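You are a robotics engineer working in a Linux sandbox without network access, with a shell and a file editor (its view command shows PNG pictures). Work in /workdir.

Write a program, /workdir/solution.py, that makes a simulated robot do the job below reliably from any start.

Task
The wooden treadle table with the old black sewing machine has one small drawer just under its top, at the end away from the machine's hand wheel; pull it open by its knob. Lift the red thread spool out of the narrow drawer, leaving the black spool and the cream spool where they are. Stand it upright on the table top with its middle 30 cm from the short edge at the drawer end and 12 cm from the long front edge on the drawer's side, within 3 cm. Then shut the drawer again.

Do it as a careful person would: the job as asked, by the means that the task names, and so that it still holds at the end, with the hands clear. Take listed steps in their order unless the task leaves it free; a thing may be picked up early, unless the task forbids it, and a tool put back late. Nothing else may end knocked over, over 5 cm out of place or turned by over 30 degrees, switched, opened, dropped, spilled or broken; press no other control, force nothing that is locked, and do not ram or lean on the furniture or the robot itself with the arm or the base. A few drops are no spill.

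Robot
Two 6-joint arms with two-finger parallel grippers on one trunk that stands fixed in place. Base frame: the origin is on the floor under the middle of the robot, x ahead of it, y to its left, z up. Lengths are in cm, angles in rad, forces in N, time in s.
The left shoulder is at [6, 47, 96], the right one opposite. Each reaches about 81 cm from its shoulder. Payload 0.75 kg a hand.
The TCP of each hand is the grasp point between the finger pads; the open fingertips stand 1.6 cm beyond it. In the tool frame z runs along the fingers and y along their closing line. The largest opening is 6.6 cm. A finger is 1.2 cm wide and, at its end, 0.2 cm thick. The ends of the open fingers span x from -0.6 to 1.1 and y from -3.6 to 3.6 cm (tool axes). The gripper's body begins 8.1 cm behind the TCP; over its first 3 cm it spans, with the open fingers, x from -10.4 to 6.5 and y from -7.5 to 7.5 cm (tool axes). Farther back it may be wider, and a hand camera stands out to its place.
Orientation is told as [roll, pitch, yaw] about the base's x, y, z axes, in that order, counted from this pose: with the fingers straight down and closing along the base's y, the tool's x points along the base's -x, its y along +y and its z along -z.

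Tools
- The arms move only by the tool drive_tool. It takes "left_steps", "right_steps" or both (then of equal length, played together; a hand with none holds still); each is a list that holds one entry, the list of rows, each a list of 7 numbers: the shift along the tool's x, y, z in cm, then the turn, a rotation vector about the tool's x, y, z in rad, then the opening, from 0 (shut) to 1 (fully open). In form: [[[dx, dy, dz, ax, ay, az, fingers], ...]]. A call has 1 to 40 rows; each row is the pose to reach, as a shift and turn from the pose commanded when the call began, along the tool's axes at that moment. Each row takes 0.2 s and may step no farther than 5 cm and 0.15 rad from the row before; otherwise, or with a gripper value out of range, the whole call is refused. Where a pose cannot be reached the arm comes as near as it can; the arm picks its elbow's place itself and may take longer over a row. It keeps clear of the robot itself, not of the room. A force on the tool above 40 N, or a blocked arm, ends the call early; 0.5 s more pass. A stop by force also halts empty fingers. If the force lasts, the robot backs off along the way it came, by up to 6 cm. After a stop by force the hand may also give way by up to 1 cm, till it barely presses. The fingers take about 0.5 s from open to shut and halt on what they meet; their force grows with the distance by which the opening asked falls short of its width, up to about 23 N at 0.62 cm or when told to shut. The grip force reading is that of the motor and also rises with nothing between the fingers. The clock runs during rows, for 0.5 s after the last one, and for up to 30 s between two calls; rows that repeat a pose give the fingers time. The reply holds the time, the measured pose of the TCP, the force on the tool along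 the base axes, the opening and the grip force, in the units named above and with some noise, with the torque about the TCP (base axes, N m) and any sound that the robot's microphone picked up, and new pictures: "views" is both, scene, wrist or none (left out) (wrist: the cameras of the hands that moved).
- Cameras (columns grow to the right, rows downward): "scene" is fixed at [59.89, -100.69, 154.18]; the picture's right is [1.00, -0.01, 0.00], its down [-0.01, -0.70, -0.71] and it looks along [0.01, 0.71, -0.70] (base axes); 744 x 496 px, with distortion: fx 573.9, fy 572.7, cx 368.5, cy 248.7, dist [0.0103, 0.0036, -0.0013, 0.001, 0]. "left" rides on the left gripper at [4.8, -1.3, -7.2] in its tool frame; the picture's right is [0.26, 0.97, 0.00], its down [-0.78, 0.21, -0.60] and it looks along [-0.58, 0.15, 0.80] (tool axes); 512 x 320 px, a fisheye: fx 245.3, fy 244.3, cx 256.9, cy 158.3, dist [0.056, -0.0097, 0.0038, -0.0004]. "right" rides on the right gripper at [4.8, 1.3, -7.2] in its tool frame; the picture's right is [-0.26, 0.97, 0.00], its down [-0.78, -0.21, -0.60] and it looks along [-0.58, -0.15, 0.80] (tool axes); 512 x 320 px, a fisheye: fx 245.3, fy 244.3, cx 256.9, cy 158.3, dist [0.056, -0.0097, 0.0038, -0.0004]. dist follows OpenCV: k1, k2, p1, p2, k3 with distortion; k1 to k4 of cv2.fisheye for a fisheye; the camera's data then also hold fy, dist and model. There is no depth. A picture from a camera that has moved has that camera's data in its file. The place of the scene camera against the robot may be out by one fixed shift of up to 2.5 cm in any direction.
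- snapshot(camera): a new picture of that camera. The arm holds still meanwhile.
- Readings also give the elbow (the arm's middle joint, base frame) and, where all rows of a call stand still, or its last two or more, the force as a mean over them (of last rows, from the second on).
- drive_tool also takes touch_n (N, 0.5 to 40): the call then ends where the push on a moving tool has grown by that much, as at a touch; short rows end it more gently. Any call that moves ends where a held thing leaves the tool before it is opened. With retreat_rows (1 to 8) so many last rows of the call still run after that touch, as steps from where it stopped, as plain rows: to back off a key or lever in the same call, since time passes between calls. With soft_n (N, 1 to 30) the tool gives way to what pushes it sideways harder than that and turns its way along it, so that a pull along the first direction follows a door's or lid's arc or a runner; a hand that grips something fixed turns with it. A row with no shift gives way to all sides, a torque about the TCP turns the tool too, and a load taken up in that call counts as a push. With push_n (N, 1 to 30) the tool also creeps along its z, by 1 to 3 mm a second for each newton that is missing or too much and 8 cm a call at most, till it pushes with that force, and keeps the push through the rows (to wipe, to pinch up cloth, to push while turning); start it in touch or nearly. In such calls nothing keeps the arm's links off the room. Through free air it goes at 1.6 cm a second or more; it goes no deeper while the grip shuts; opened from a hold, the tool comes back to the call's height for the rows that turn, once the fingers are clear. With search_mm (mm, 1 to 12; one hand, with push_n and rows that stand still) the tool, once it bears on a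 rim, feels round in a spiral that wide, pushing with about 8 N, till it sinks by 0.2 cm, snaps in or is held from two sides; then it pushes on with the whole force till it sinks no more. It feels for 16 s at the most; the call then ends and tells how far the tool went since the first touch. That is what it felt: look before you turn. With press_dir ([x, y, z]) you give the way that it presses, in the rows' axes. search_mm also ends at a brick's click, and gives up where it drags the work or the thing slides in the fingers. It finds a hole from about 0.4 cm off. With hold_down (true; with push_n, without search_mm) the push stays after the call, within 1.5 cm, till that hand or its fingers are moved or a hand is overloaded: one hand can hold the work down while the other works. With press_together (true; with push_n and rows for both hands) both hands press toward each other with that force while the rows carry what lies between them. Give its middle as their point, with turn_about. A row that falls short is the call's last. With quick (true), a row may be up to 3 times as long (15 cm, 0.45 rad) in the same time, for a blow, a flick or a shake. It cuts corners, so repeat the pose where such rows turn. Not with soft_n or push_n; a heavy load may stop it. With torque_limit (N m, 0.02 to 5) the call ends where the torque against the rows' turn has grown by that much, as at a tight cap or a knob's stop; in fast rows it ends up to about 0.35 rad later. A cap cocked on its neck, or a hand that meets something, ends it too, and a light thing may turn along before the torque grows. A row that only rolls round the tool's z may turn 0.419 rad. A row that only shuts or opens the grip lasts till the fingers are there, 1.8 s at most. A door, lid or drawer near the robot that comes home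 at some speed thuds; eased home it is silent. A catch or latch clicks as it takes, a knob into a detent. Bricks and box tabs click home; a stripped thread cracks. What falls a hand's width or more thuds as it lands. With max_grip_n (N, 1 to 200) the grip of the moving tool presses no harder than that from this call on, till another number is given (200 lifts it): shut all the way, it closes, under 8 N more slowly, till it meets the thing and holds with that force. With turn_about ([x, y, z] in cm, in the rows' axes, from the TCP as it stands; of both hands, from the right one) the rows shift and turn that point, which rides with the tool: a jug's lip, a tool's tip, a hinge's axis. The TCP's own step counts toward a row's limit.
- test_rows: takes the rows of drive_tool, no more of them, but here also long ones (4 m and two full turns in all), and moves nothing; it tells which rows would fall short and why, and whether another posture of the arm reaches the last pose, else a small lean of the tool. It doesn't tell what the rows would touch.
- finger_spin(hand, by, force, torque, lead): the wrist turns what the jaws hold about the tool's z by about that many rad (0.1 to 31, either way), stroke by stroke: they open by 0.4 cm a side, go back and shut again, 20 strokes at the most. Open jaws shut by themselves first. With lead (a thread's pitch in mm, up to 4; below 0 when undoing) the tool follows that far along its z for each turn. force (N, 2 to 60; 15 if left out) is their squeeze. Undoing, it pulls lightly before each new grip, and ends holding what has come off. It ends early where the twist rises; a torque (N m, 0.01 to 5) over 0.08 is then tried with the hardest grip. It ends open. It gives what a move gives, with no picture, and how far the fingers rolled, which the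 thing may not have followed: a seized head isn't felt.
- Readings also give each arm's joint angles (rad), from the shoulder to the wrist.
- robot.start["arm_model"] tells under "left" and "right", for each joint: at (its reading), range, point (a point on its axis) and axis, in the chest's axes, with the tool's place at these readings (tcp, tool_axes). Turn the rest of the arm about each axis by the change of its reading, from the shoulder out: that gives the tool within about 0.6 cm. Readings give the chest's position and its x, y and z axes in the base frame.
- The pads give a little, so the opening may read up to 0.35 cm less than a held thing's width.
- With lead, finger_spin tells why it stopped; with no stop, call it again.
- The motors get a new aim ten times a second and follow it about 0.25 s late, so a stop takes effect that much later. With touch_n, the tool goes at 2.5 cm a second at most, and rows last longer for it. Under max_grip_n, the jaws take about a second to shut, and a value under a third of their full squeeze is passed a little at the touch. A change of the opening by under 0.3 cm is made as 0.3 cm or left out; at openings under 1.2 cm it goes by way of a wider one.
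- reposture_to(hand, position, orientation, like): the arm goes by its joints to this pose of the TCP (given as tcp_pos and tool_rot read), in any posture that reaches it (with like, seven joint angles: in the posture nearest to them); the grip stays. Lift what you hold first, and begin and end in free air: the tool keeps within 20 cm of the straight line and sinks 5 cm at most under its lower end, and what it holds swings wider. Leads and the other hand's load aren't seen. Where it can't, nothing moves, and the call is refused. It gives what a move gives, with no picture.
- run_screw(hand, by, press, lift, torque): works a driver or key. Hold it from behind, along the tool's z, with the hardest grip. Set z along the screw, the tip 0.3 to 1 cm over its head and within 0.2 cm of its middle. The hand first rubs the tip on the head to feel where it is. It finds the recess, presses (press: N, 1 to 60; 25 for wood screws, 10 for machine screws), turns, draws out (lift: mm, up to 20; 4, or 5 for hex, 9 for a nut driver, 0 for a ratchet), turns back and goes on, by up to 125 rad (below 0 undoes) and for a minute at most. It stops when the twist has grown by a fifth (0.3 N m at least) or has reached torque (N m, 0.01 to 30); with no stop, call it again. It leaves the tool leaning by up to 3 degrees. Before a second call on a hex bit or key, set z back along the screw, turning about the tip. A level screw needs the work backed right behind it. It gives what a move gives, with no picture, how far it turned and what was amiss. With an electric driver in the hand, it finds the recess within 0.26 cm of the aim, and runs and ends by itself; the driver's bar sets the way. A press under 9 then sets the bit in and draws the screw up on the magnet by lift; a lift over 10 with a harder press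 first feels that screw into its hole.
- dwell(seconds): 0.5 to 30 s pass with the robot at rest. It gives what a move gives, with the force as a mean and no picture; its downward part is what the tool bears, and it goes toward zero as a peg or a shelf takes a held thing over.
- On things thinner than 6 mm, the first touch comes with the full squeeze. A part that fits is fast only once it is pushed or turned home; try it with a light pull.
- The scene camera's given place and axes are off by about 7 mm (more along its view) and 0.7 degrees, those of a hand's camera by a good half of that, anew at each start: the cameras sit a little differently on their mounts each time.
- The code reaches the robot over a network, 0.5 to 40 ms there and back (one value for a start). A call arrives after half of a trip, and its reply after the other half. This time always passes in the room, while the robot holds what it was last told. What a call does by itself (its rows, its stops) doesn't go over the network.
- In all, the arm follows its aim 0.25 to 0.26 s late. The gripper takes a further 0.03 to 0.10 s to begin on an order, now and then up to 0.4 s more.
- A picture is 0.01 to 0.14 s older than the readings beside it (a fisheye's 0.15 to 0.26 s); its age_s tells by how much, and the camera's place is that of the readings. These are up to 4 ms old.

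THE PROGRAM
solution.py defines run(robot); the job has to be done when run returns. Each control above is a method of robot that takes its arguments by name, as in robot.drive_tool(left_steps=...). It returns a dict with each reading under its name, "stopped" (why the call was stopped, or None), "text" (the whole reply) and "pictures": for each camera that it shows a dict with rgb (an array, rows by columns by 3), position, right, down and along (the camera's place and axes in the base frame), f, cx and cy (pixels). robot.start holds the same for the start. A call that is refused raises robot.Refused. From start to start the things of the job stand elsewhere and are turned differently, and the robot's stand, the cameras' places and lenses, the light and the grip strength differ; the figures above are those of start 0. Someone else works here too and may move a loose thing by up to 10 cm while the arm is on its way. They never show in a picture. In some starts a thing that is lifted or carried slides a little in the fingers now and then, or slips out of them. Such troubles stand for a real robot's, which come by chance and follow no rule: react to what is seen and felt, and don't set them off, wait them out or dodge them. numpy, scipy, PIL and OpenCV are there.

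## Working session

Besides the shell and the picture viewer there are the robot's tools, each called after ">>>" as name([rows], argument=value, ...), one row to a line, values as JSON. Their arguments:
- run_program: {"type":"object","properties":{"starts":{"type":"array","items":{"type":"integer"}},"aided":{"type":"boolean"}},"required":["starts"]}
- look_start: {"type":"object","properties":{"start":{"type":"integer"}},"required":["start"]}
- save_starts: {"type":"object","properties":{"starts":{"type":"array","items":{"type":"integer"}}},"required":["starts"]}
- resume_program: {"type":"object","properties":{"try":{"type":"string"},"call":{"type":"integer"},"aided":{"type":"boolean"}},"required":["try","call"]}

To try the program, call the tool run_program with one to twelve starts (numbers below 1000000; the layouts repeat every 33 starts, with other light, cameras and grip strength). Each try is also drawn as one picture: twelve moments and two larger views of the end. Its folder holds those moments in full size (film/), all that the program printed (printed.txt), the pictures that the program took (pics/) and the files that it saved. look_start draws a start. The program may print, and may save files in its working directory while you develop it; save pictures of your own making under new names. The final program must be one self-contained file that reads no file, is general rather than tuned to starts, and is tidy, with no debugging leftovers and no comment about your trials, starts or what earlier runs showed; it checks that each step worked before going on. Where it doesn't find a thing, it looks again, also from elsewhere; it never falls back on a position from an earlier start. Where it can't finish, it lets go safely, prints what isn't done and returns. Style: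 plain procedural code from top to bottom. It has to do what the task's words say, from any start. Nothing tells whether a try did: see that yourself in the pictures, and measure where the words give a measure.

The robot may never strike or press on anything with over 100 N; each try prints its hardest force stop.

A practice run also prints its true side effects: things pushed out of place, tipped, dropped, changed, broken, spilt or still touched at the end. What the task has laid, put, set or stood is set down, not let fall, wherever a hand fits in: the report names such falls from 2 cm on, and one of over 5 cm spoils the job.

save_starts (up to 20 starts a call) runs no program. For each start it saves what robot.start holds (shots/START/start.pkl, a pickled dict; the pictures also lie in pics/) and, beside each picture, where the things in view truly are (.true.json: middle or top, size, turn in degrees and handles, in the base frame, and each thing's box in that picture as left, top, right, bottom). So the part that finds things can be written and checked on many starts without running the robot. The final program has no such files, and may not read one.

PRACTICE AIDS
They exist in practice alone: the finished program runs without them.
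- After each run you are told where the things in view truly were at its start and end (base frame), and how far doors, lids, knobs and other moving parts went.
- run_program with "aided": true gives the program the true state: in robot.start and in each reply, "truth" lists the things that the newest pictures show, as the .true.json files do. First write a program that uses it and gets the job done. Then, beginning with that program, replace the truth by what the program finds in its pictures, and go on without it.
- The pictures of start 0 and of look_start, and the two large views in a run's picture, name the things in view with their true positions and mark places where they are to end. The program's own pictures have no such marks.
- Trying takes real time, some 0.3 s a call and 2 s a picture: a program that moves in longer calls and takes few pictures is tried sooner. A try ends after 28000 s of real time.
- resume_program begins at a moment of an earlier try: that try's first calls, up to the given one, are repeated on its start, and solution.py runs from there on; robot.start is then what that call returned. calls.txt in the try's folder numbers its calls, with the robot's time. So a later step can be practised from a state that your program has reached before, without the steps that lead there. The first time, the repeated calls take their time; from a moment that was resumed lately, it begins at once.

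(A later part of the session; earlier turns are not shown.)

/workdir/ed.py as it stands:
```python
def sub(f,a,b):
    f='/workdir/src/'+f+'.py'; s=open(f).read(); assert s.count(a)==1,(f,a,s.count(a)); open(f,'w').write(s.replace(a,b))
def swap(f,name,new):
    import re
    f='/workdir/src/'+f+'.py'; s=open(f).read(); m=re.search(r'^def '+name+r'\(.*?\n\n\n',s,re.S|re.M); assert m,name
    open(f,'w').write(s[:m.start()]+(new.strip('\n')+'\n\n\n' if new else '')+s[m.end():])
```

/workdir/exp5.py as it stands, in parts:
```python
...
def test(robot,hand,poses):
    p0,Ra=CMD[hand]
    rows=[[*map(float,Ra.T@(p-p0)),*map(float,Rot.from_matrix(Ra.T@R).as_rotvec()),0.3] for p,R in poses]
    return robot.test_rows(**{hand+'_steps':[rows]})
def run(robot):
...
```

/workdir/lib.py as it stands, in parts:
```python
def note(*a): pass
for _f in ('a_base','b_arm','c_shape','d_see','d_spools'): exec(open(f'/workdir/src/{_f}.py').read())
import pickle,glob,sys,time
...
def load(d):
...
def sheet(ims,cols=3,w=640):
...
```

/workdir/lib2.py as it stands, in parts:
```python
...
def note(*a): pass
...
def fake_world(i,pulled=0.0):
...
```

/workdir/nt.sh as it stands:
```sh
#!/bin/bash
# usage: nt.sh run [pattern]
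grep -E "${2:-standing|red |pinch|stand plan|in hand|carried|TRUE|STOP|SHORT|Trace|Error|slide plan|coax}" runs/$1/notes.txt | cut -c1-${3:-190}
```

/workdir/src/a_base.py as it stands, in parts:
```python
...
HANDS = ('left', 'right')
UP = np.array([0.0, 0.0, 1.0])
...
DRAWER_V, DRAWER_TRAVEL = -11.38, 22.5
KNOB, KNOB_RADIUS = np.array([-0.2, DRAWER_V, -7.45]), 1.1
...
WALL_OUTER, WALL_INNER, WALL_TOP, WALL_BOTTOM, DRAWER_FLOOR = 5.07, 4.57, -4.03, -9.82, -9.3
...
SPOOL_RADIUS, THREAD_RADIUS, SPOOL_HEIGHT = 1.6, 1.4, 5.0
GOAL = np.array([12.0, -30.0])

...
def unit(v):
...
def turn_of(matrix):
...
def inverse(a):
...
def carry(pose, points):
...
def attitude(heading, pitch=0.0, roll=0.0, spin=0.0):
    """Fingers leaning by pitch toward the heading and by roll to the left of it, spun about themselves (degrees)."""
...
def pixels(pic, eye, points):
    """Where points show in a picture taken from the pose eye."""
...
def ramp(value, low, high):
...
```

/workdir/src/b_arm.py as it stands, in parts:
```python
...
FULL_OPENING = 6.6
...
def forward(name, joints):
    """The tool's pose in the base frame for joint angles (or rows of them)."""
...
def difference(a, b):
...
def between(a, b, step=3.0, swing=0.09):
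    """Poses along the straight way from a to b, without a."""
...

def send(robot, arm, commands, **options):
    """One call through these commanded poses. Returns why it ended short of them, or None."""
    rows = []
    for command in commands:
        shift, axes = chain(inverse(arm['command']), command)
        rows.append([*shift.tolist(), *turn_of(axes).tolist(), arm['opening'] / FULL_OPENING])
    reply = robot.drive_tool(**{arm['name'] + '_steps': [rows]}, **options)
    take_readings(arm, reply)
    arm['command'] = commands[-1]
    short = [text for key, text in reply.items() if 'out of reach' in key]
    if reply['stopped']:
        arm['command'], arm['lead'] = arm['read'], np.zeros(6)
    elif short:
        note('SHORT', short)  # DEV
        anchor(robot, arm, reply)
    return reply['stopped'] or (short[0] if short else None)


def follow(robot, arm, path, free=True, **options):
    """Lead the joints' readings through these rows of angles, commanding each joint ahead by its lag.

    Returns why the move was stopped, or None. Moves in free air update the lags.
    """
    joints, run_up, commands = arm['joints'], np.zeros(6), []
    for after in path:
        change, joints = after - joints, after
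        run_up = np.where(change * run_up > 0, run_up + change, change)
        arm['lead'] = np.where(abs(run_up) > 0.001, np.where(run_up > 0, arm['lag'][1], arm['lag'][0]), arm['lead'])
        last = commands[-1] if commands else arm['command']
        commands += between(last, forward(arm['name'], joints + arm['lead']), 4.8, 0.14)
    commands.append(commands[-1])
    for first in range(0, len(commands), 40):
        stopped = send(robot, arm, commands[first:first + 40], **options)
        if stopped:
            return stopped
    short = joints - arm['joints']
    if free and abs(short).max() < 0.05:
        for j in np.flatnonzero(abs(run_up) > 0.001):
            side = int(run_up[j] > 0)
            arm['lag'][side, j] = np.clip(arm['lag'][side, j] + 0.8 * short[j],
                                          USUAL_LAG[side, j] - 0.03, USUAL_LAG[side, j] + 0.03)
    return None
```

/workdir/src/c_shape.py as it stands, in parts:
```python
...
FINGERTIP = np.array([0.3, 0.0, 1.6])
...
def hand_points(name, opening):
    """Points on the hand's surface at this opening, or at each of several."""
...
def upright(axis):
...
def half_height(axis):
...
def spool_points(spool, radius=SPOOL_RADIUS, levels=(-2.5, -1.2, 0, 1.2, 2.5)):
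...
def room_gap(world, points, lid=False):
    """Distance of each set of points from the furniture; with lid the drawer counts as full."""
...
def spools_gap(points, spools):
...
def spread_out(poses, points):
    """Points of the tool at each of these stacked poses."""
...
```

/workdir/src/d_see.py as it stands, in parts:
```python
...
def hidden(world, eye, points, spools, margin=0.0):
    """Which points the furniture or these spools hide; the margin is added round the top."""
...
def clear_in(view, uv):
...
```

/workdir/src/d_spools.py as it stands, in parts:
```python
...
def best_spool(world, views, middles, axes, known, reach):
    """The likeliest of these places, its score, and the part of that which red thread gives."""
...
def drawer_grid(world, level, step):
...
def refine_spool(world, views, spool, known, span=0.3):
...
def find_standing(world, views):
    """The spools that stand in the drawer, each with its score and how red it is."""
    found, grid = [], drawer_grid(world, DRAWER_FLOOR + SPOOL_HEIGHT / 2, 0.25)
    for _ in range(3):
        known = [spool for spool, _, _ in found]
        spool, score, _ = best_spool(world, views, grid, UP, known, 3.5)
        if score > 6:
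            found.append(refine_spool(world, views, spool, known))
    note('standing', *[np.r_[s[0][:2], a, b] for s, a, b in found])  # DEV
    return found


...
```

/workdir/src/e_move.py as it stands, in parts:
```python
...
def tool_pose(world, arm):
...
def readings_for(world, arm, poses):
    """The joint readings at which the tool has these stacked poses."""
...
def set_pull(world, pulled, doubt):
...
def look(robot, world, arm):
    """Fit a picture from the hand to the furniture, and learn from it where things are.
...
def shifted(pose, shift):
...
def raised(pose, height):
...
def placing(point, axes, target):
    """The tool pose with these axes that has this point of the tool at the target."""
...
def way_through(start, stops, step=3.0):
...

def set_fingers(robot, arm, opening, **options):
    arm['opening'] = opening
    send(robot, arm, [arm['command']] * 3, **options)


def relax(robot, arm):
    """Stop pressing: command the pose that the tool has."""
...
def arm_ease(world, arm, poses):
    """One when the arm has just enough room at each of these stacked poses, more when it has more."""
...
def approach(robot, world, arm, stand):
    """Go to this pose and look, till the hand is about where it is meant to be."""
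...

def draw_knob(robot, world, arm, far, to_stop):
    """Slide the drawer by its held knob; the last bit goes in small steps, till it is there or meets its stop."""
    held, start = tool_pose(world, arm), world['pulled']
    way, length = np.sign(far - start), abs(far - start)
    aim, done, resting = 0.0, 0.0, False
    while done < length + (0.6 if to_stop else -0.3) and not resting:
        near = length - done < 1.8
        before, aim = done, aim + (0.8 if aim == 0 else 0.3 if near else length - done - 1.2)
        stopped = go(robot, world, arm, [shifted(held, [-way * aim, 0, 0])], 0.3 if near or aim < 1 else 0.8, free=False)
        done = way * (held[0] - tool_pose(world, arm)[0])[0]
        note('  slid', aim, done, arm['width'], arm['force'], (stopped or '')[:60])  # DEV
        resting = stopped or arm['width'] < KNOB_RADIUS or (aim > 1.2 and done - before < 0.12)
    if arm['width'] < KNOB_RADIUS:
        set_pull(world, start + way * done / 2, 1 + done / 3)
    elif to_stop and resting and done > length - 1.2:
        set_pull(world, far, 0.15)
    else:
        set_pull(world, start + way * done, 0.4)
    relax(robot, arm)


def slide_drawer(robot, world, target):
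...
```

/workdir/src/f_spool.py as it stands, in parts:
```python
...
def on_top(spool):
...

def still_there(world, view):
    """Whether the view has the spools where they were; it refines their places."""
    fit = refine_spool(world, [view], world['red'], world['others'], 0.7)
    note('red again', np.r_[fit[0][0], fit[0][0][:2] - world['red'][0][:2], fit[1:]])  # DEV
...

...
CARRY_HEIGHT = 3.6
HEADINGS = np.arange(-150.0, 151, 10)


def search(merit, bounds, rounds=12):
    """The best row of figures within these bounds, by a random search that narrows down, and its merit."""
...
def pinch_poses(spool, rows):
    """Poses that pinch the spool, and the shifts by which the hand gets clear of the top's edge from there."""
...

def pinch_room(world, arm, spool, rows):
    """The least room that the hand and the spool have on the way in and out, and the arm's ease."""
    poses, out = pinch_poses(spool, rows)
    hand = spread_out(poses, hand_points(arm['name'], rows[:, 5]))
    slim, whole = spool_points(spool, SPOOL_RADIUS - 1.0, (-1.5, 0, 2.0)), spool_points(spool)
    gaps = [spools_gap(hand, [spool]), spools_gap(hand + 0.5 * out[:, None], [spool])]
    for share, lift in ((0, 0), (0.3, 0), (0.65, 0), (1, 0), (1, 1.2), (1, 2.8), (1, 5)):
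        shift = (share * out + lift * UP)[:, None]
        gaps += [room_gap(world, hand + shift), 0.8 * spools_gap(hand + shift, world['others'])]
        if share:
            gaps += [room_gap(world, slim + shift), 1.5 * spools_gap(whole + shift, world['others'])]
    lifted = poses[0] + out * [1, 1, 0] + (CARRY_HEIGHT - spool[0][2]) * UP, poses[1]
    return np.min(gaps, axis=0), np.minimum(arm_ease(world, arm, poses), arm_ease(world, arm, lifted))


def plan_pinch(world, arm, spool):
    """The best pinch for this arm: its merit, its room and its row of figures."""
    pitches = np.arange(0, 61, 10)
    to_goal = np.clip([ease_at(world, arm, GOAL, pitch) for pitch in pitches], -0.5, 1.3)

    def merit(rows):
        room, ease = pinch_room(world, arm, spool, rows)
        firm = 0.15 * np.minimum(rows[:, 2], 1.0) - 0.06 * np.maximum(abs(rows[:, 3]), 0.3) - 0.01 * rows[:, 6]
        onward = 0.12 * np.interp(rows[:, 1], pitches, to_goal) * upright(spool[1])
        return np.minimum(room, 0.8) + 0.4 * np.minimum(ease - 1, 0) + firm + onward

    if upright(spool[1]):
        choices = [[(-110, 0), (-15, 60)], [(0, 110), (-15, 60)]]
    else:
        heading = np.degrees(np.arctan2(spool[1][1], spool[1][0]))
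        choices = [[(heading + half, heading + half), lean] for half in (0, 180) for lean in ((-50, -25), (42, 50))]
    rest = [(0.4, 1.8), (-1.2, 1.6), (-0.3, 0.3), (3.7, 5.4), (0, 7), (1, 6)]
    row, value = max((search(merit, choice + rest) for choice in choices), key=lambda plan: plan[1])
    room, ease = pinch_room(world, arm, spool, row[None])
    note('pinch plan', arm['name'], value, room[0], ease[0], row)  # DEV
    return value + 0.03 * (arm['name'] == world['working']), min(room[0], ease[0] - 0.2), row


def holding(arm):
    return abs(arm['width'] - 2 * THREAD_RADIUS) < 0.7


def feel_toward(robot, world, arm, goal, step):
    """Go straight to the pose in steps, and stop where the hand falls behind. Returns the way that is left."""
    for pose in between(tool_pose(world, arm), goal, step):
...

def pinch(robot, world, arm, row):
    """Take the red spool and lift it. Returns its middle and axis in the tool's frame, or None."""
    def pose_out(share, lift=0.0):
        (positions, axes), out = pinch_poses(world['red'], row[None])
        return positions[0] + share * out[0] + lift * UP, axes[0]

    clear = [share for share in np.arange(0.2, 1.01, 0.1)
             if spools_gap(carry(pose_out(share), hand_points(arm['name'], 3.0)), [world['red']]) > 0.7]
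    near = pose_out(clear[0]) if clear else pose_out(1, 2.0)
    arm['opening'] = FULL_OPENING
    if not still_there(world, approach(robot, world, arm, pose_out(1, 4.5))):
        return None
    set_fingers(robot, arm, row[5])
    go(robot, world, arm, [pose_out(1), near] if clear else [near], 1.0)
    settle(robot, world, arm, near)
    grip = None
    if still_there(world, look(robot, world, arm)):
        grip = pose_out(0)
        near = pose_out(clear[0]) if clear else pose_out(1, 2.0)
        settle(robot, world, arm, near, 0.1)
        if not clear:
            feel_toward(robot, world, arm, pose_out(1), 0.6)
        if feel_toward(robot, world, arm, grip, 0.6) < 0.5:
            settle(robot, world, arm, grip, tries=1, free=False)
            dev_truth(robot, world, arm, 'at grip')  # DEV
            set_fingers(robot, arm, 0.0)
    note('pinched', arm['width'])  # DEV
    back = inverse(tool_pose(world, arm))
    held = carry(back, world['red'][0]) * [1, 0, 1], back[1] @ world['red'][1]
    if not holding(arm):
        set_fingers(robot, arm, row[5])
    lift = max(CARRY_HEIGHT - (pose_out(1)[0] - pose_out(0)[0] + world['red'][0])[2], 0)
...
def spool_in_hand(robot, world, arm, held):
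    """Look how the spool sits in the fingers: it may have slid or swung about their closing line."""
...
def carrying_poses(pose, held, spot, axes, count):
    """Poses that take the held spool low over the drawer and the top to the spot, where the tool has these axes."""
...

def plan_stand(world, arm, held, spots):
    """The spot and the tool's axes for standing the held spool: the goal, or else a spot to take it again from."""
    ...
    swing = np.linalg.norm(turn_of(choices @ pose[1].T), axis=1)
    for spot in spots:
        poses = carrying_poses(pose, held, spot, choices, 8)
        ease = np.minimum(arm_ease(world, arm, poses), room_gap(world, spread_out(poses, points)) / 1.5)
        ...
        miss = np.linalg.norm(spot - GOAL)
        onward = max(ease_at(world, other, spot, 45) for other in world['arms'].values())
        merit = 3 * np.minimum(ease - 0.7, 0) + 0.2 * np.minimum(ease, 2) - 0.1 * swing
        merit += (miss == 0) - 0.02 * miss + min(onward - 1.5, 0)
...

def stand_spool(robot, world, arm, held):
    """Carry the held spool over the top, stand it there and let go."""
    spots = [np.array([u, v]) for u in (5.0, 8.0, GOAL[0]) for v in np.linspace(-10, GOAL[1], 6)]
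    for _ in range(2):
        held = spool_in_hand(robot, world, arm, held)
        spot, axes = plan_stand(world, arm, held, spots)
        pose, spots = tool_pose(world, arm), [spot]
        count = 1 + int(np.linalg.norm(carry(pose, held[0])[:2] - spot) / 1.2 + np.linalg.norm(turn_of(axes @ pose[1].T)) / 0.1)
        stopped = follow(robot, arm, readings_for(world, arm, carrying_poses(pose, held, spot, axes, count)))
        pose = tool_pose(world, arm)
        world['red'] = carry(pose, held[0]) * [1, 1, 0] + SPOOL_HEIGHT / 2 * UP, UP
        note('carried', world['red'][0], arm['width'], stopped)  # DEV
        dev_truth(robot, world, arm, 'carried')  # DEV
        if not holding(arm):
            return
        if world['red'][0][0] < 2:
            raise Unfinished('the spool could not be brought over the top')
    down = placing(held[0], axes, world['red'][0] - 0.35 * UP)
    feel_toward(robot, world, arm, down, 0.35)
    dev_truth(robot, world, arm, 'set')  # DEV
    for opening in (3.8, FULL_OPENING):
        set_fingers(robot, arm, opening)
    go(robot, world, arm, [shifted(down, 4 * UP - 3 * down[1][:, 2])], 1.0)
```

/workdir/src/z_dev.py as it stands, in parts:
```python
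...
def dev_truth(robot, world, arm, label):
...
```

View /workdir/runs/020_start21/film.png

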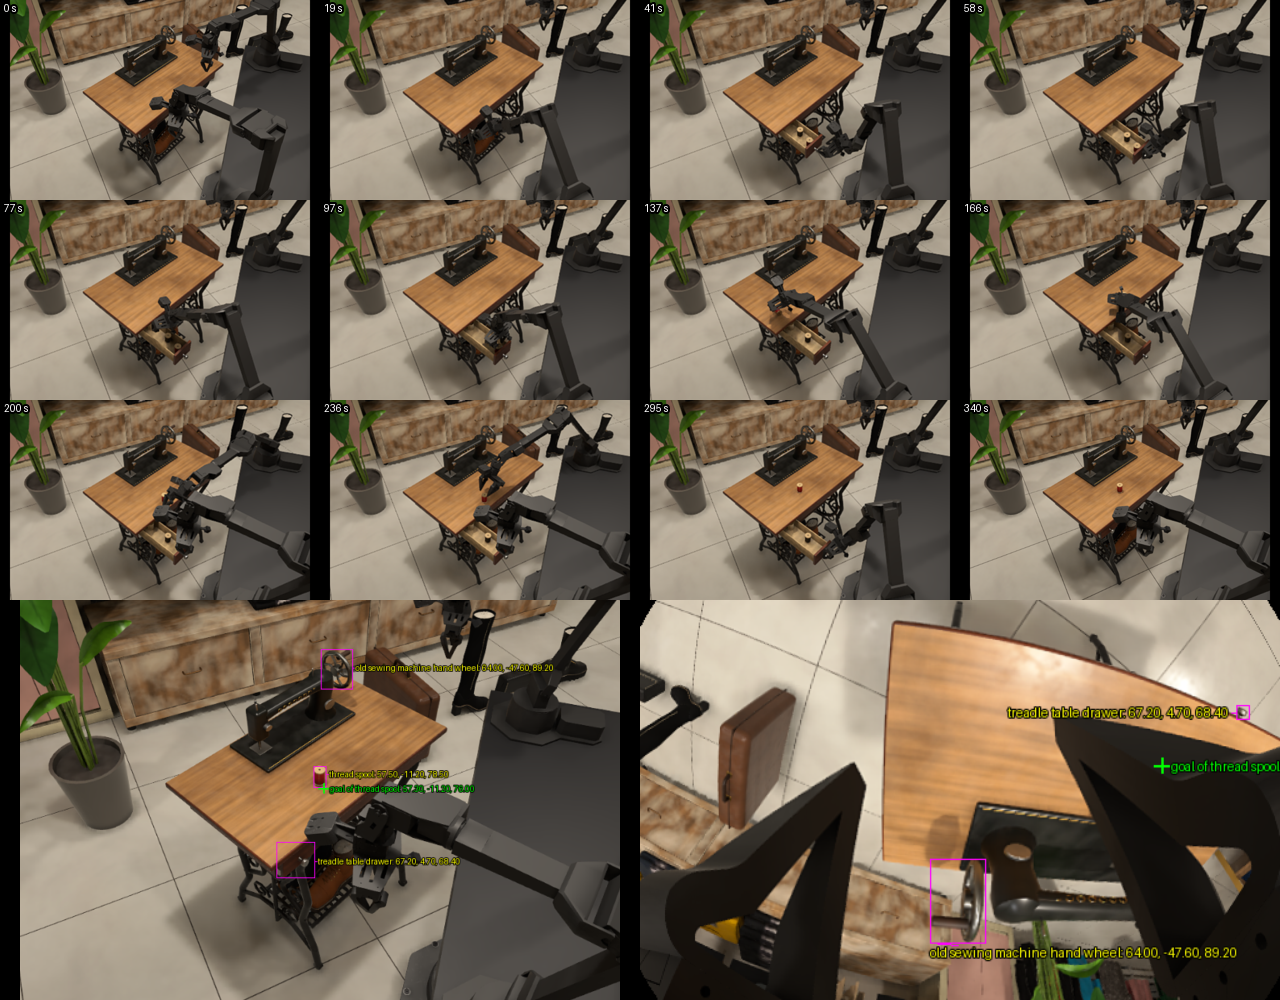

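```bash
cd /workdir && sed -n '/^\[39\]/,/^\[60\] standing/p' runs/020_start10/notes.txt | grep -E "slid|look|knob" | cut -c1-170; grep -E "^\[(13[7-9]|14[0-5]|15[6-9]|16[0-7])\]" runs/020_start21/notes.txt | cut -c1-170;  ./nt.sh 020_start26 | cut -c1-150 | grep -v TRUE; cat > r8.py <<'E'
from lib import *
L,D,T=load('020_start21'); ims=[]
for n in (54,68,92,106,141,170):
    for m in range(n,n-3,-1):
        if L[m][0]=='snapshot': ims.append(list(L[m][2]['pictures'].values())[0]['rgb'][...,::-1]); break
sheet(ims,3,600)
E
python3 r8.py
```

```text
[39] look right x [0.06, -0.11, -0.17, 0.41, 0.15, 0.19, 0.08] share 0.71 sd [0.24, 0.08, 0.1] pulled 20.61 chi 1.12
[39] slide plan right 22.5 (20, 63, 1.44)
[39] slide plan right 22.5 (20, 63, 1.44)
[41] look right x [0.06, -0.13, -0.13, 0.17, 0.27, 0.02, 0.03] share 0.58 sd [0.22, 0.06, 0.1] pulled 20.64 chi 0.83
[43] at knob [-0.0, -0.0, -0.0, 0.0, -0.01, 0.01]
[44] knob 2.12 [0.05, 0.02, -0.05, 0.01, -0.0, 0.0]
[45]   slid 0.8 0.64 2.12 [8.7, 9.6, -0.1] 
[46]   slid 1.1 0.89 2.12 [7.3, 8.9, 0.5] 
[47]   slid 1.4 1.14 2.12 [9.2, 7.4, -0.1] 
[48]   slid 1.7 1.24 2.12 [8.6, 7.7, -17.3] 
[53] look right x [-0.37, -0.07, -0.08, 0.22, 0.37, 0.22, -0.09] share 0.61 sd [0.15, 0.07, 0.1] pulled 22.41 chi 2.61
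[56] look right x [0.26, 0.02, 0.38, -0.06, -0.42, -0.5, -0.27] share 0.79 sd [0.1, 0.09, 0.07] pulled 22.14 chi 5.91
[58] look right x [-0.16, -0.08, -0.01, 0.02, 0.01, 0.24, -0.17] share 0.77 sd [0.12, 0.09, 0.09] pulled 21.97 chi 3.2
[60] look right x [-0.13, -0.09, -0.22, -0.39, 0.21, 0.04, 0.0] share 0.83 sd [0.18, 0.08, 0.05] pulled 21.97 chi 1.22
[137] red again [5.07, -26.1, 2.5, -0.07, -0.03, 13.81, 0.3]
[141] look right x [0.03, 0.07, -0.06, -0.05, -0.05, -0.02, 0.0] share 0.78 sd [0.11, 0.26, 0.23] pulled 22.55 chi 0.16
[141] red again [5.13, -26.09, 2.5, 0.06, 0.01, 27.84, 11.45]
[145]   feel [5.07, -25.99, 7.45] [0.01, -0.2, -0.38] [3.7, 1.9, 4.3] 
[145] pinched 5.4
[159]   feel [4.95, -25.92, 7.53] [-0.04, -0.04, 0.06] [-6.0, -4.4, 3.8] 
[160]   feel [4.95, -25.94, 6.94] [0.03, 0.03, 0.11] [-9.8, -7.2, 4.4] 
[161]   feel [4.95, -25.95, 6.35] [0.09, 0.05, 0.07] [-0.9, -0.8, 4.1] 
[162]   feel [4.95, -25.97, 5.76] [0.09, 0.06, 0.12] [1.1, 0.7, 4.7] 
[163]   feel [4.95, -25.98, 5.18] [0.04, 0.02, -0.01] [0.8, 1.1, 5.4] 
[164]   feel [4.96, -26.0, 4.59] [0.07, 0.06, 0.02] [1.0, 0.4, 4.5] 
[165]   feel [4.96, -26.01, 4.0] [0.05, 0.13, 0.12] [4.0, 2.5, 4.8] 
[166]   feel [4.96, -26.03, 3.42] [0.02, 0.06, 0.1] [1.8, 0.5, 4.6] 
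[167]   feel [4.96, -26.04, 2.83] [-0.02, 0.04, 0.11] [1.6, 0.8, 5.7] 
[2] slide plan left 10.0 (45, 0, 1.28)
[7] slide plan left 7.51 (45, 0, 1.14)
[25] slide plan left 22.5 (25, -63, 1.32)
[25] slide plan left 22.5 (25, -63, 1.32)
[51] standing [-3.28, -14.15, 58.75, -3.45] [-12.61, -10.76, 56.09, 12.59] [-15.39, -14.18, 48.05, -1.2]
[51] red in drawer [-12.61, -10.76, -6.8, 0.0, 0.0, 1.0, 56.09, 12.59] [-12.63, -10.78, -6.8, 0.0, 0.0, 1.0, 56.15, 12.23]
[51] pinch plan left 0.87 0.95 4.27 [-110.0, 0.68, 1.24, 0.24, 0.04, 5.3, 0.0, 4.54]
[51] pinch plan right 1.03 0.81 1.0 [67.05, 23.85, 1.01, 1.32, -0.02, 4.94, 0.01, 4.72]
[62] red again [-12.63, -10.74, -6.8, -0.0, 0.04, 22.01, 2.58]
[68] red again [-12.56, -10.8, -6.8, 0.07, -0.06, 28.18, 9.26]
[80] pinched 3.05
[82] in hand [0.64, -0.0, 1.82] [-0.4, 0.0, -0.92] [-0.13, 0.08, 0.12] 34.86 [33.24]
[82] stand plan [12.0, -30.0] [0.11, 0.46, -0.88] ease 2.06
[83] carried [11.96, -29.82, 2.5] 3.05 None
[85] in hand [0.51, 0.0, 1.94] [-0.47, 0.0, -0.88] [-0.02, -0.09, 0.03] 35.07 [32.07]
[85] stand plan [12.0, -30.0] [0.09, 0.38, -0.92] ease 2.2
[86] carried [11.95, -29.98, 2.5] 3.05 None
[100] red on top [12.08, -30.43, 2.5, 0.0, 0.0, 1.0, 40.22, 12.99]
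[100] slide plan left 7.54 (25, -63, 1.47)
[105] slide plan left 7.53 (25, -63, 1.47)
[120] slide plan left 0.0 (45, 0, 1.07)
[120] slide plan left 0.0 (45, 0, 1.07)
```

View /workdir/z.png

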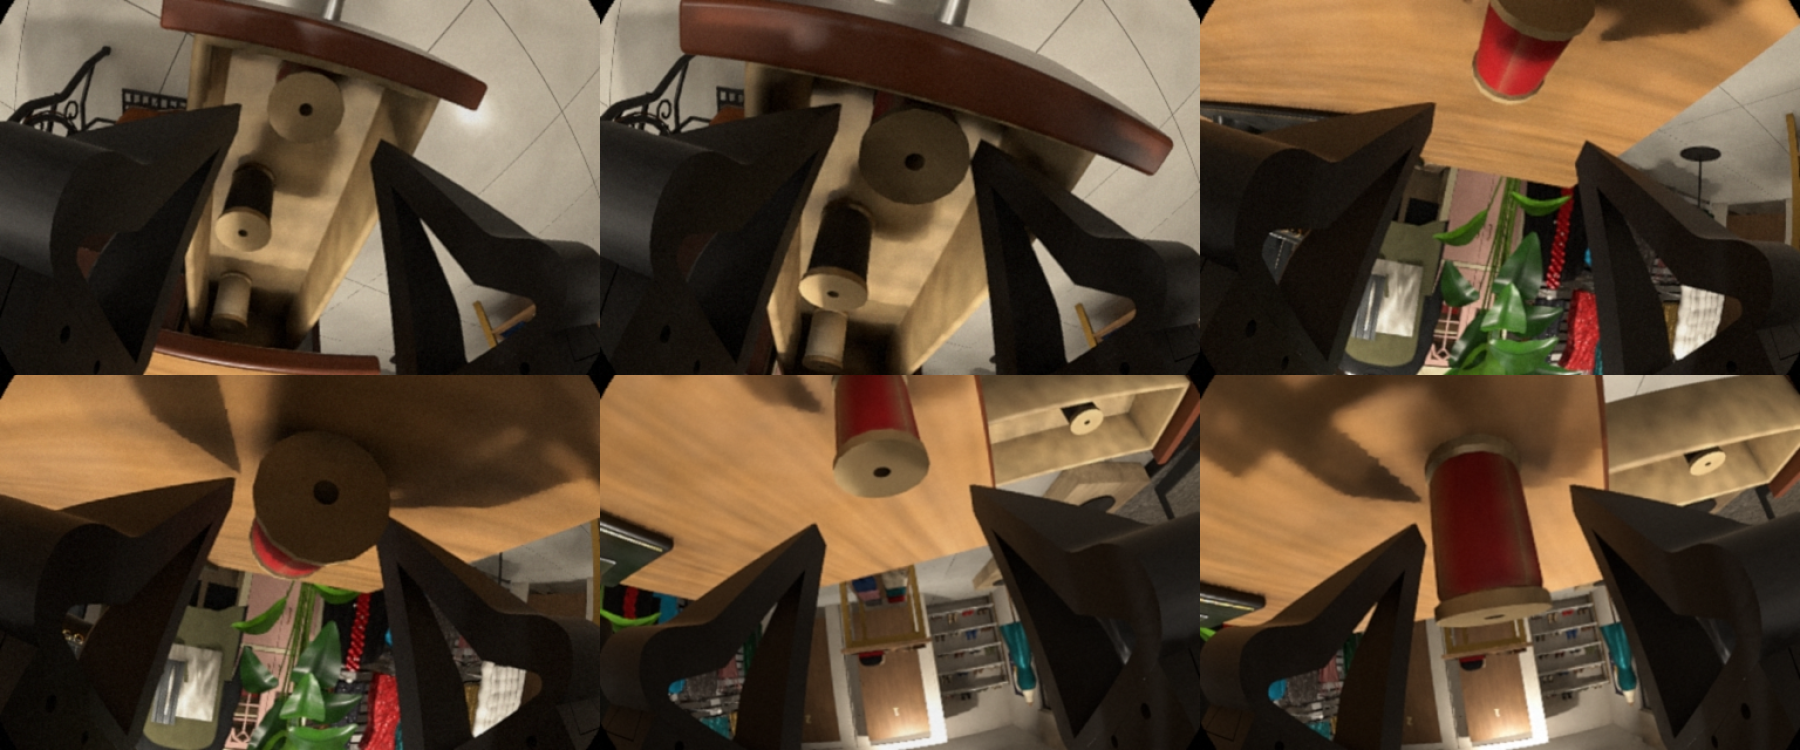

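```bash
cd /workdir && cat > p9.py <<'E'
from ed import *
# lag learning limited by the miss
sub('b_arm',"def follow(robot, arm, path, free=True, **options):","def follow(robot, arm, path, learn=3.0):")
sub('b_arm',"Returns why the move was stopped, or None. Moves in free air update the lags.","Returns why the move was stopped, or None. A miss of less than learn is put down to the lags and updates them.")
sub('b_arm',"commands[first:first + 40], **options)","commands[first:first + 40])")
sub('b_arm',"if free and abs(short).max() < 0.05:","if np.linalg.norm(forward(arm['name'], joints)[0] - arm['read'][0]) < learn and abs(short).max() < 0.05:")
sub('b_arm',"def send(robot, arm, commands, **options):","def send(robot, arm, commands):")
sub('b_arm',"[rows]}, **options)","[rows]})")
swap('e_move','go','''
def go(robot, world, arm, stops, step=3.0, learn=3.0):
    """Move the tool along straight lines through these poses."""
    return follow(robot, arm, readings_for(world, arm, way_through(tool_pose(world, arm), stops, step)), learn)
''')
swap('e_move','settle','''
def settle(robot, world, arm, pose, within=0.15, tries=3, learn=3.0):
    for _ in range(tries):
        if np.linalg.norm(difference(pose, tool_pose(world, arm)) * [1, 1, 1, 8, 8, 8]) < within:
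            break
        if go(robot, world, arm, [pose], 1.0, learn):
            break


def feel_toward(robot, world, arm, goal, step, give=0.42):
    """Go straight to the pose in steps, and stop where the hand falls behind. Returns whether it got there."""
    way = unit(goal[0] - tool_pose(world, arm)[0])
    for pose in between(tool_pose(world, arm), goal, step):
        stopped = go(robot, world, arm, [pose], 0.35, 0.3)
        miss = pose[0] - tool_pose(world, arm)[0]
        note('  feel', pose[0], -miss, arm['force'], (stopped or '')[:40])  # DEV
        if stopped or miss @ way > give or np.linalg.norm(miss) > 2 * give:
            return False
    return True
''')
swap('e_move','set_fingers','''
def set_fingers(robot, arm, opening):
    arm['opening'] = opening
    send(robot, arm, [arm['command']] * 3)
''')
swap('e_move','draw_knob','''
def draw_knob(robot, world, arm, far, to_stop):
    """Slide the drawer by its held knob; the last bit goes in small steps, till it is there or meets its stop."""
    held, start = tool_pose(world, arm), world['pulled']
    way, length = np.sign(far - start), abs(far - start)
    aim, done, resting = 0.0, [-1.0, 0.0], False
    while done[-1] < length + (1.0 if to_stop else -0.3) and not resting:
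        near = length - done[-1] < 1.8
        aim += 0.8 if aim == 0 else 0.3 if near else length - done[-1] - 1.2
        stopped = go(robot, world, arm, [shifted(held, [-way * aim, 0, 0])], 0.3 if near or aim < 1 else 0.8, 0)
        done.append(way * (held[0] - tool_pose(world, arm)[0])[0])
        note('  slid', aim, done[-1], arm['width'], arm['force'], (stopped or '')[:60])  # DEV
        resting = stopped or arm['width'] < KNOB_RADIUS or done[-1] - done[-3] < 0.25
    if arm['width'] < KNOB_RADIUS:
        set_pull(world, start + way * done[-1] / 2, 1 + done[-1] / 3)
    elif to_stop and resting and done[-1] > length - 1.2:
        set_pull(world, far, 0.3)
    else:
        set_pull(world, start + way * done[-1], 0.4)
    relax(robot, arm)
''')
swap('f_spool','feel_toward','')
swap('f_spool','still_there','''
def unchanged(world, view):
    """Whether the view has the spools where they were. It refines the red one's place."""
    red, others = world['red'], world['others']
    points = spool_points(red, levels=(-1.5, 0, 1.5, 2.5))
    showing = clear_in(view, pixels(view, view['eye'], points)) & ~hidden(world, view['eye'][0], points, others)
    if showing.mean() > 0.5:
        red, score, _ = refine_spool(world, [view], red, others, 0.7)
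        note('red again', np.r_[red[0], red[0][:2] - world['red'][0][:2], score, showing.mean()])  # DEV
        if score < 9:
            return False
    world['red'] = red
    stranger = best_spool(world, [view], drawer_grid(world, STANDING_LEVEL, 0.3), UP, [red, *others], 3.5)
    if stranger[1] > 7: note('red stranger', stranger[0][0], stranger[1])  # DEV
    return on_top(red) or stranger[1] < 16
''')
sub('d_spools',"drawer_grid(world, DRAWER_FLOOR + SPOOL_HEIGHT / 2, 0.25)","drawer_grid(world, STANDING_LEVEL, 0.25)")
sub('a_base',"GOAL = np.array([12.0, -30.0])","STANDING_LEVEL = DRAWER_FLOOR + SPOOL_HEIGHT / 2\nGOAL = np.array([12.0, -30.0])")
sub('f_spool',"HEADINGS = np.arange(-150.0, 151, 10)","HEADINGS = np.arange(-150.0, 151, 10)\nSPOTS = np.array([[u, v] for u in (5.0, 8.0, GOAL[0]) for v in np.linspace(-10, GOAL[1], 6)])")
swap('f_spool','ease_at','''
def ease_at(world, arm, pitch):
    """How easily the arm holds a standing spool at each of the spots, with its fingers leaning by pitch."""
    points = np.repeat(np.c_[SPOTS, np.full(len(SPOTS), CARRY_HEIGHT + 1)], len(HEADINGS), axis=0)
    poses = placing(FINGERTIP, attitude(np.tile(HEADINGS, len(SPOTS)), pitch), points)
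    return arm_ease(world, arm, poses).reshape(len(SPOTS), -1).max(1)


def ease_onward(world):
    """How easily the arm that best reaches the goal, which is the last spot, takes a spool from each of the spots."""
    return max((ease_at(world, arm, 45) for arm in world['arms'].values()), key=lambda ease: ease[-1])


def backed_off(poses, way):
    return poses[0] + way * unit(UP - poses[1][..., 2]), poses[1]
''')
swap('f_spool','pinch_room','''
def pinch_room(world, arm, spool, rows):
    """The least room that the hand and the spool have on the way in and out, and the arm's ease."""
    poses, out = pinch_poses(spool, rows)
    hand = spread_out(poses, hand_points(arm['name'], rows[:, 5]))
    slim, whole = spool_points(spool, SPOOL_RADIUS - 1.0, (-1.5, 0, 2.0)), spool_points(spool)
    stand = backed_off(shifted(poses, out), 4.5)
    gaps = [spools_gap(hand + shift[:, None], [spool]) for shift in (0 * out, 0.5 * out, out, stand[0] - poses[0])]
    for shift in (0 * out, 0.5 * (stand[0] - poses[0] + out), stand[0] - poses[0]):
        gaps += [room_gap(world, hand + shift[:, None]), 0.8 * spools_gap(hand + shift[:, None], world['others'])]
    for share, lift in ((0.3, 0), (0.65, 0), (1, 0), (1, 1.2), (1, 2.8), (1, 5)):
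        shift = (share * out + lift * UP)[:, None]
        gaps += [room_gap(world, hand + shift), 0.8 * spools_gap(hand + shift, world['others']),
                 room_gap(world, slim + shift), 1.5 * spools_gap(whole + shift, world['others'])]
    lifted = poses[0] + out * [1, 1, 0] + (CARRY_HEIGHT - spool[0][2]) * UP, poses[1]
    return np.min(gaps, axis=0), np.min([arm_ease(world, arm, each) for each in (poses, stand, lifted)], axis=0)
''')
swap('f_spool','plan_pinch','''
def plan_pinch(world, arm, spool):
    """The best pinch for this arm: its merit, its room and its row of figures."""
    pitches = np.arange(-15, 61, 7.5)
    reach = np.array([ease_at(world, arm, pitch) for pitch in pitches])
    to_goal, to_spot = reach[:, -1], np.minimum(reach, ease_onward(world)).max(1)

    def rated(rows):
        room, ease = pinch_room(world, arm, spool, rows)
        lean = rows[:, 1] if upright(spool[1]) else 90 - abs(rows[:, 1])
        return room, np.minimum(ease, np.interp(lean, pitches, to_spot) - 0.3), np.interp(lean, pitches, to_goal)

    def merit(rows):
        room, ease, direct = rated(rows)
        firm = 0.15 * np.minimum(rows[:, 2], 1.0) - 0.06 * np.maximum(abs(rows[:, 3]), 0.3) - 0.01 * rows[:, 6]
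        return np.minimum(room, 0.4 + 0.5 * np.minimum(room, 1) - 0.2) + 0.5 * np.minimum(ease - 1, 0) + firm \\
            + (0.2 + on_top(spool)) * ramp(direct, 0.3, 1.5)

    if upright(spool[1]):
        choices = [[(-110, 0), (-15, 60)], [(0, 110), (-15, 60)]]
    else:
        heading = np.degrees(np.arctan2(spool[1][1], spool[1][0]))
        choices = [[(heading + half, heading + half), lean] for half in (0, 180) for lean in ((-50, -30), (42, 50))]
    rest = [(0.4, 1.8), (-1.2, 1.6), (-0.3, 0.3), (3.7, 5.6), (0, 7), (1, 6)]
    row, value = max((search(merit, choice + rest) for choice in choices), key=lambda plan: plan[1])
    room, ease, direct = rated(row[None])
    note('pinch plan', arm['name'], value, room[0], ease[0], direct[0], row)  # DEV
    return value + 0.03 * (arm['name'] == world['working']), min(room[0], ease[0] - 0.2), row
'''.replace("0.4 + 0.5 * np.minimum(room, 1) - 0.2","0.2 + 0.5 * np.minimum(room, 1)"))
swap('f_spool','pinch','''
def pinch(robot, world, arm, row):
    """Take the red spool and lift it. Returns its middle and axis in the tool's frame, or None."""
    def way_in(gone):
        """The pose this far from the grip: first clear of the top's edge, then backed off."""
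        (positions, axes), out = pinch_poses(world['red'], row[None])
        return backed_off((positions[0] + min(gone, corner) * unit(out[0]), axes[0]), max(gone - corner, 0))

    corner, tips = np.hypot(row[6], row[7]), hand_points(arm['name'], 2.5)
    near = next(gone for gone in np.arange(0.6, 12, 0.3) if spools_gap(carry(way_in(gone), tips), [world['red']]) > 0.8)
    arm['opening'] = FULL_OPENING
    if not unchanged(world, approach(robot, world, arm, way_in(corner + 4.5))):
        return None
    set_fingers(robot, arm, row[5])
    go(robot, world, arm, [way_in(max(near, corner)), way_in(near)], 1.0)
    settle(robot, world, arm, way_in(near))
    if unchanged(world, look(robot, world, arm)):
        if all(feel_toward(robot, world, arm, way_in(gone), 0.6) for gone in ([corner, 0] if near > corner + 0.3 else [0])):
            settle(robot, world, arm, way_in(0), tries=2, learn=0.3)
            dev_truth(robot, world, arm, 'at grip')  # DEV
            set_fingers(robot, arm, 0.0)
    note('pinched', arm['width'])  # DEV
    back = inverse(tool_pose(world, arm))
    held = carry(back, world['red'][0]) * [1, 0, 1], back[1] @ world['red'][1]
    if not holding(arm):
        set_fingers(robot, arm, row[5])
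        go(robot, world, arm, [way_in(corner), way_in(corner + 4.5)], 0.8)
        return None
    go(robot, world, arm, [way_in(corner), raised(way_in(corner), way_in(0)[0][2] + CARRY_HEIGHT - world['red'][0][2])], 0.8)
    return held
''')
sub('f_spool',"def plan_stand(world, arm, held, spots):","def plan_stand(world, arm, held):")
sub('f_spool',"    for spot in spots:\n","    for spot, onward in zip(SPOTS, ease_onward(world)):\n")
sub('f_spool',"        onward = max(ease_at(world, other, spot, 45) for other in world['arms'].values())\n","")
sub('f_spool',"np.minimum(ease - 0.7, 0)","np.minimum(ease - 0.6, 0)")
swap('f_spool','stand_spool','''
def stand_spool(robot, world, arm, held):
    """Carry the held spool over the top, stand it there and let go."""
    for _ in range(4):
        if not holding(arm):
            return
        held, pose = spool_in_hand(robot, world, arm, held), tool_pose(world, arm)
        middle, axis = carry(pose, held[0]), pose[1] @ held[1]
        spot, axes = plan_stand(world, arm, held)
        way = np.linalg.norm(middle - [*spot, CARRY_HEIGHT])
        if way < 1.0 and abs(axis[2]) > 0.99:
            break
        count = 2 + int(way / 1.2 + np.linalg.norm(turn_of(axes @ pose[1].T)) / 0.1)
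        stopped = follow(robot, arm, readings_for(world, arm, carrying_poses(pose, held, spot, axes, count)))
        middle = carry(tool_pose(world, arm), held[0])
        if middle[0] > 0:
            world['red'] = middle * [1, 1, 0] + SPOOL_HEIGHT / 2 * UP, UP
        note('carried', middle, arm['width'], stopped)  # DEV
        dev_truth(robot, world, arm, 'carried')  # DEV
    pose = tool_pose(world, arm)
    middle, axis = carry(pose, held[0]), pose[1] @ held[1]
    support = 0.0 if middle[0] > 0 else DRAWER_FLOOR
    down = shifted(pose, (support + half_height(axis) - 0.4 - middle[2]) * UP)
    feel_toward(robot, world, arm, down, 0.35, 0.32)
    dev_truth(robot, world, arm, 'set')  # DEV
    for opening in (3.8, 5.2):
        set_fingers(robot, arm, opening)
    go(robot, world, arm, [backed_off(down, 5.5)], 1.0)
''')
E
python3 p9.py; cat > q6.py <<'E'
from lib2 import *
S=pickle.load(open('survey.pkl','rb'))
ids=sorted(S,key=lambda i:S[i]['spools'][0][0])[int(sys.argv[1])::2]
for i in ids:
    s=S[i]; P=[p-[.28*(p[0]<3),-.04,0] for p in s['spools']]; w=fake_world(i,22.5); w['others']=[(p,UP) for p in P[1:]]; red=(P[0],UP)
    t=time.time(); o=[]
    if P[0][0]<2:
      v,room,r,n=max((*plan_pinch(w,w['arms'][n],red),n) for n in HANDS)
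      o.append('%s v %.2f room %.2f %s'%(n[0],v,room,np.round(r,1).tolist()))
    print('%6.1f %2d'%(P[0][0],i),*[np.round(p[:2]-[0,DRAWER_V],1).tolist() for p in P],*o,sep=' | ',flush=True)
E
(python3 q6.py 0 > o0.txt & python3 q6.py 1 > o1.txt; wait); sort -n o0.txt o1.txt | cut -c8-
```

```text
 6 | [-17.3, 2.8] | [-11.2, -1.1] | [0.8, -1.1] | r v -0.08 room -0.41 [103.5, 33.6, 1.0, 0.3, -0.3, 4.2, 0.0, 1.8]
21 | [-17.1, -0.2] | [-9.4, -1.8] | [2.6, -1.7] | l v -0.15 room -0.54 [0.0, -15.0, 0.7, 1.3, 0.0, 4.4, 0.0, 3.2]
20 | [-15.7, -0.5] | [-10.5, -1.3] | [1.6, -1.3] | r v 0.78 room 0.69 [28.8, -15.0, 0.9, 1.6, -0.1, 4.7, 0.4, 3.9]
27 | [-14.1, 0.5] | [-8.3, -2.1] | [3.9, -2.1] | r v 0.83 room 0.79 [110.0, 24.3, 1.0, 1.6, -0.3, 5.4, 2.1, 5.1]
25 | [-13.8, -0.4] | [-6.2, -2.9] | [6.1, -2.9] | r v 0.98 room 1.00 [97.6, 21.8, 1.0, 1.2, 0.1, 5.4, 0.0, 3.3]
 3 | [-12.8, -2.1] | [-5.8, -2.8] | [6.5, -2.8] | r v 1.01 room 0.83 [-85.5, 25.6, 1.0, 0.6, 0.0, 5.3, 0.3, 2.3]
26 | [-12.7, 0.5] | [-3.3, -2.7] | [-15.4, -2.7] | r v 0.89 room 0.86 [66.4, 24.8, 0.7, 1.6, 0.0, 5.1, 0.4, 5.9]
18 | [-11.7, 2.0] | [-3.1, -3.0] | [-15.1, -2.9] | l v 0.83 room 1.00 [-93.6, -5.0, 1.6, 0.3, -0.0, 5.4, 0.0, 4.4]
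 7 | [-11.6, -0.7] | [-5.5, -2.8] | [6.8, -2.9] | l v 0.83 room 1.01 [-77.6, 20.4, 1.0, 0.3, 0.0, 5.3, 0.0, 1.8]
24 | [-11.6, -1.6] | [-4.8, 0.9] | [-16.8, 0.9] | l v 0.64 room 0.92 [-64.5, 25.5, 0.7, 1.6, -0.0, 5.3, 2.7, 4.6]
31 | [-11.4, -1.0] | [-5.3, 1.1] | [-17.4, 1.2] | r v 0.91 room 1.00 [90.4, 32.4, 0.7, 1.5, -0.1, 5.3, 0.0, 3.8]
 2 | [-8.2, 1.5] | [-1.1, 2.6] | [-13.2, 2.6] | l v 0.49 room 0.47 [105.8, 22.5, 0.9, 1.1, 0.0, 4.2, 0.9, 2.6]
 5 | [-8.0, -2.9] | [-5.0, 1.0] | [-17.0, 1.0] | r v 0.63 room 0.76 [-90.0, 13.0, 0.9, 1.6, 0.1, 5.4, 0.1, 1.0]
29 | [-7.8, 2.9] | [-10.9, -1.2] | [1.2, -1.2] | l v 0.61 room 0.75 [86.4, 22.6, 0.9, 1.6, -0.0, 4.8, 0.5, 5.7]
13 | [-6.9, -2.9] | [-11.4, -1.0] | [0.6, -1.0] | r v 0.34 room 0.35 [-88.8, -6.2, 0.6, 1.6, -0.2, 4.3, 0.3, 5.7]
32 | [-6.0, -1.5] | [-13.2, 2.5] | [-1.2, 2.5] | r v 0.73 room 0.79 [89.8, 9.0, 1.2, 0.1, -0.0, 4.9, 0.0, 1.4]
15 | [-5.9, 2.0] | [-6.9, -2.6] | [5.4, -2.6] | r v 0.94 room 0.91 [72.8, 29.2, 0.7, 0.3, -0.2, 5.3, 0.0, 4.9]
 9 | [-5.8, 2.4] | [-6.7, -2.8] | [5.6, -2.8] | r v 0.88 room 0.89 [81.1, 34.5, 0.8, 1.6, -0.0, 5.0, 0.3, 5.1]
10 | [-5.3, 0.3] | [-11.7, -0.9] | [0.3, -0.9] | r v 0.81 room 0.84 [52.3, 24.4, 0.7, 1.6, -0.2, 5.3, 1.7, 5.0]
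11 | [-3.4, 2.4] | [-11.0, -1.2] | [1.0, -1.1] | r v 0.46 room 0.33 [53.5, 42.0, 0.4, 1.6, 0.2, 4.2, 4.1, 1.2]
19 | [-2.8, 2.9] | [-9.0, -1.9] | [3.3, -1.9] | r v 0.01 room -0.12 [60.7, 44.7, 0.4, 1.6, -0.3, 4.1, 2.9, 2.3]
30 | [-2.6, -2.8] | [-1.3, 2.5] | [-13.4, 2.5] | l v -0.20 room -0.21 [-55.5, 39.3, 0.5, 0.7, 0.3, 3.7, 2.5, 3.3]
14 | [0.8, 0.6] | [-5.9, -2.8] | [6.3, -2.9] | l v 0.15 room 0.19 [6.2, 51.3, 0.6, 1.5, 0.1, 4.0, 3.9, 1.5]
 1 | [0.9, -2.8] | [-5.4, 1.2] | [-17.3, 1.2] | r v -0.42 room -0.55 [-18.4, 52.1, 0.5, 1.5, -0.2, 3.9, 4.4, 4.6]
 0 | [1.1, 2.3] | [-6.2, -2.9] | [6.0, -2.9] | r v -0.15 room -0.36 [21.1, 58.6, 0.8, 1.0, 0.2, 4.0, 4.7, 4.9]
 8 | [2.4, 1.1] | [-5.5, 1.2] | [-17.2, 1.2]
17 | [2.6, 1.6] | [-5.5, 1.2] | [-17.2, 1.2]
28 | [2.7, -1.8] | [-3.3, -2.8] | [-15.3, -2.8]
23 | [4.3, -2.1] | [-13.1, 3.0] | [-1.1, 2.9]
16 | [5.2, 2.5] | [-13.1, 2.9] | [-1.1, 2.9]
 4 | [5.9, 2.9] | [-7.6, -2.4] | [4.7, -2.4]
12 | [5.9, 2.9] | [-7.0, -2.6] | [5.3, -2.6]
22 | [6.3, 2.1] | [-10.0, -1.5] | [1.9, -1.5]
```

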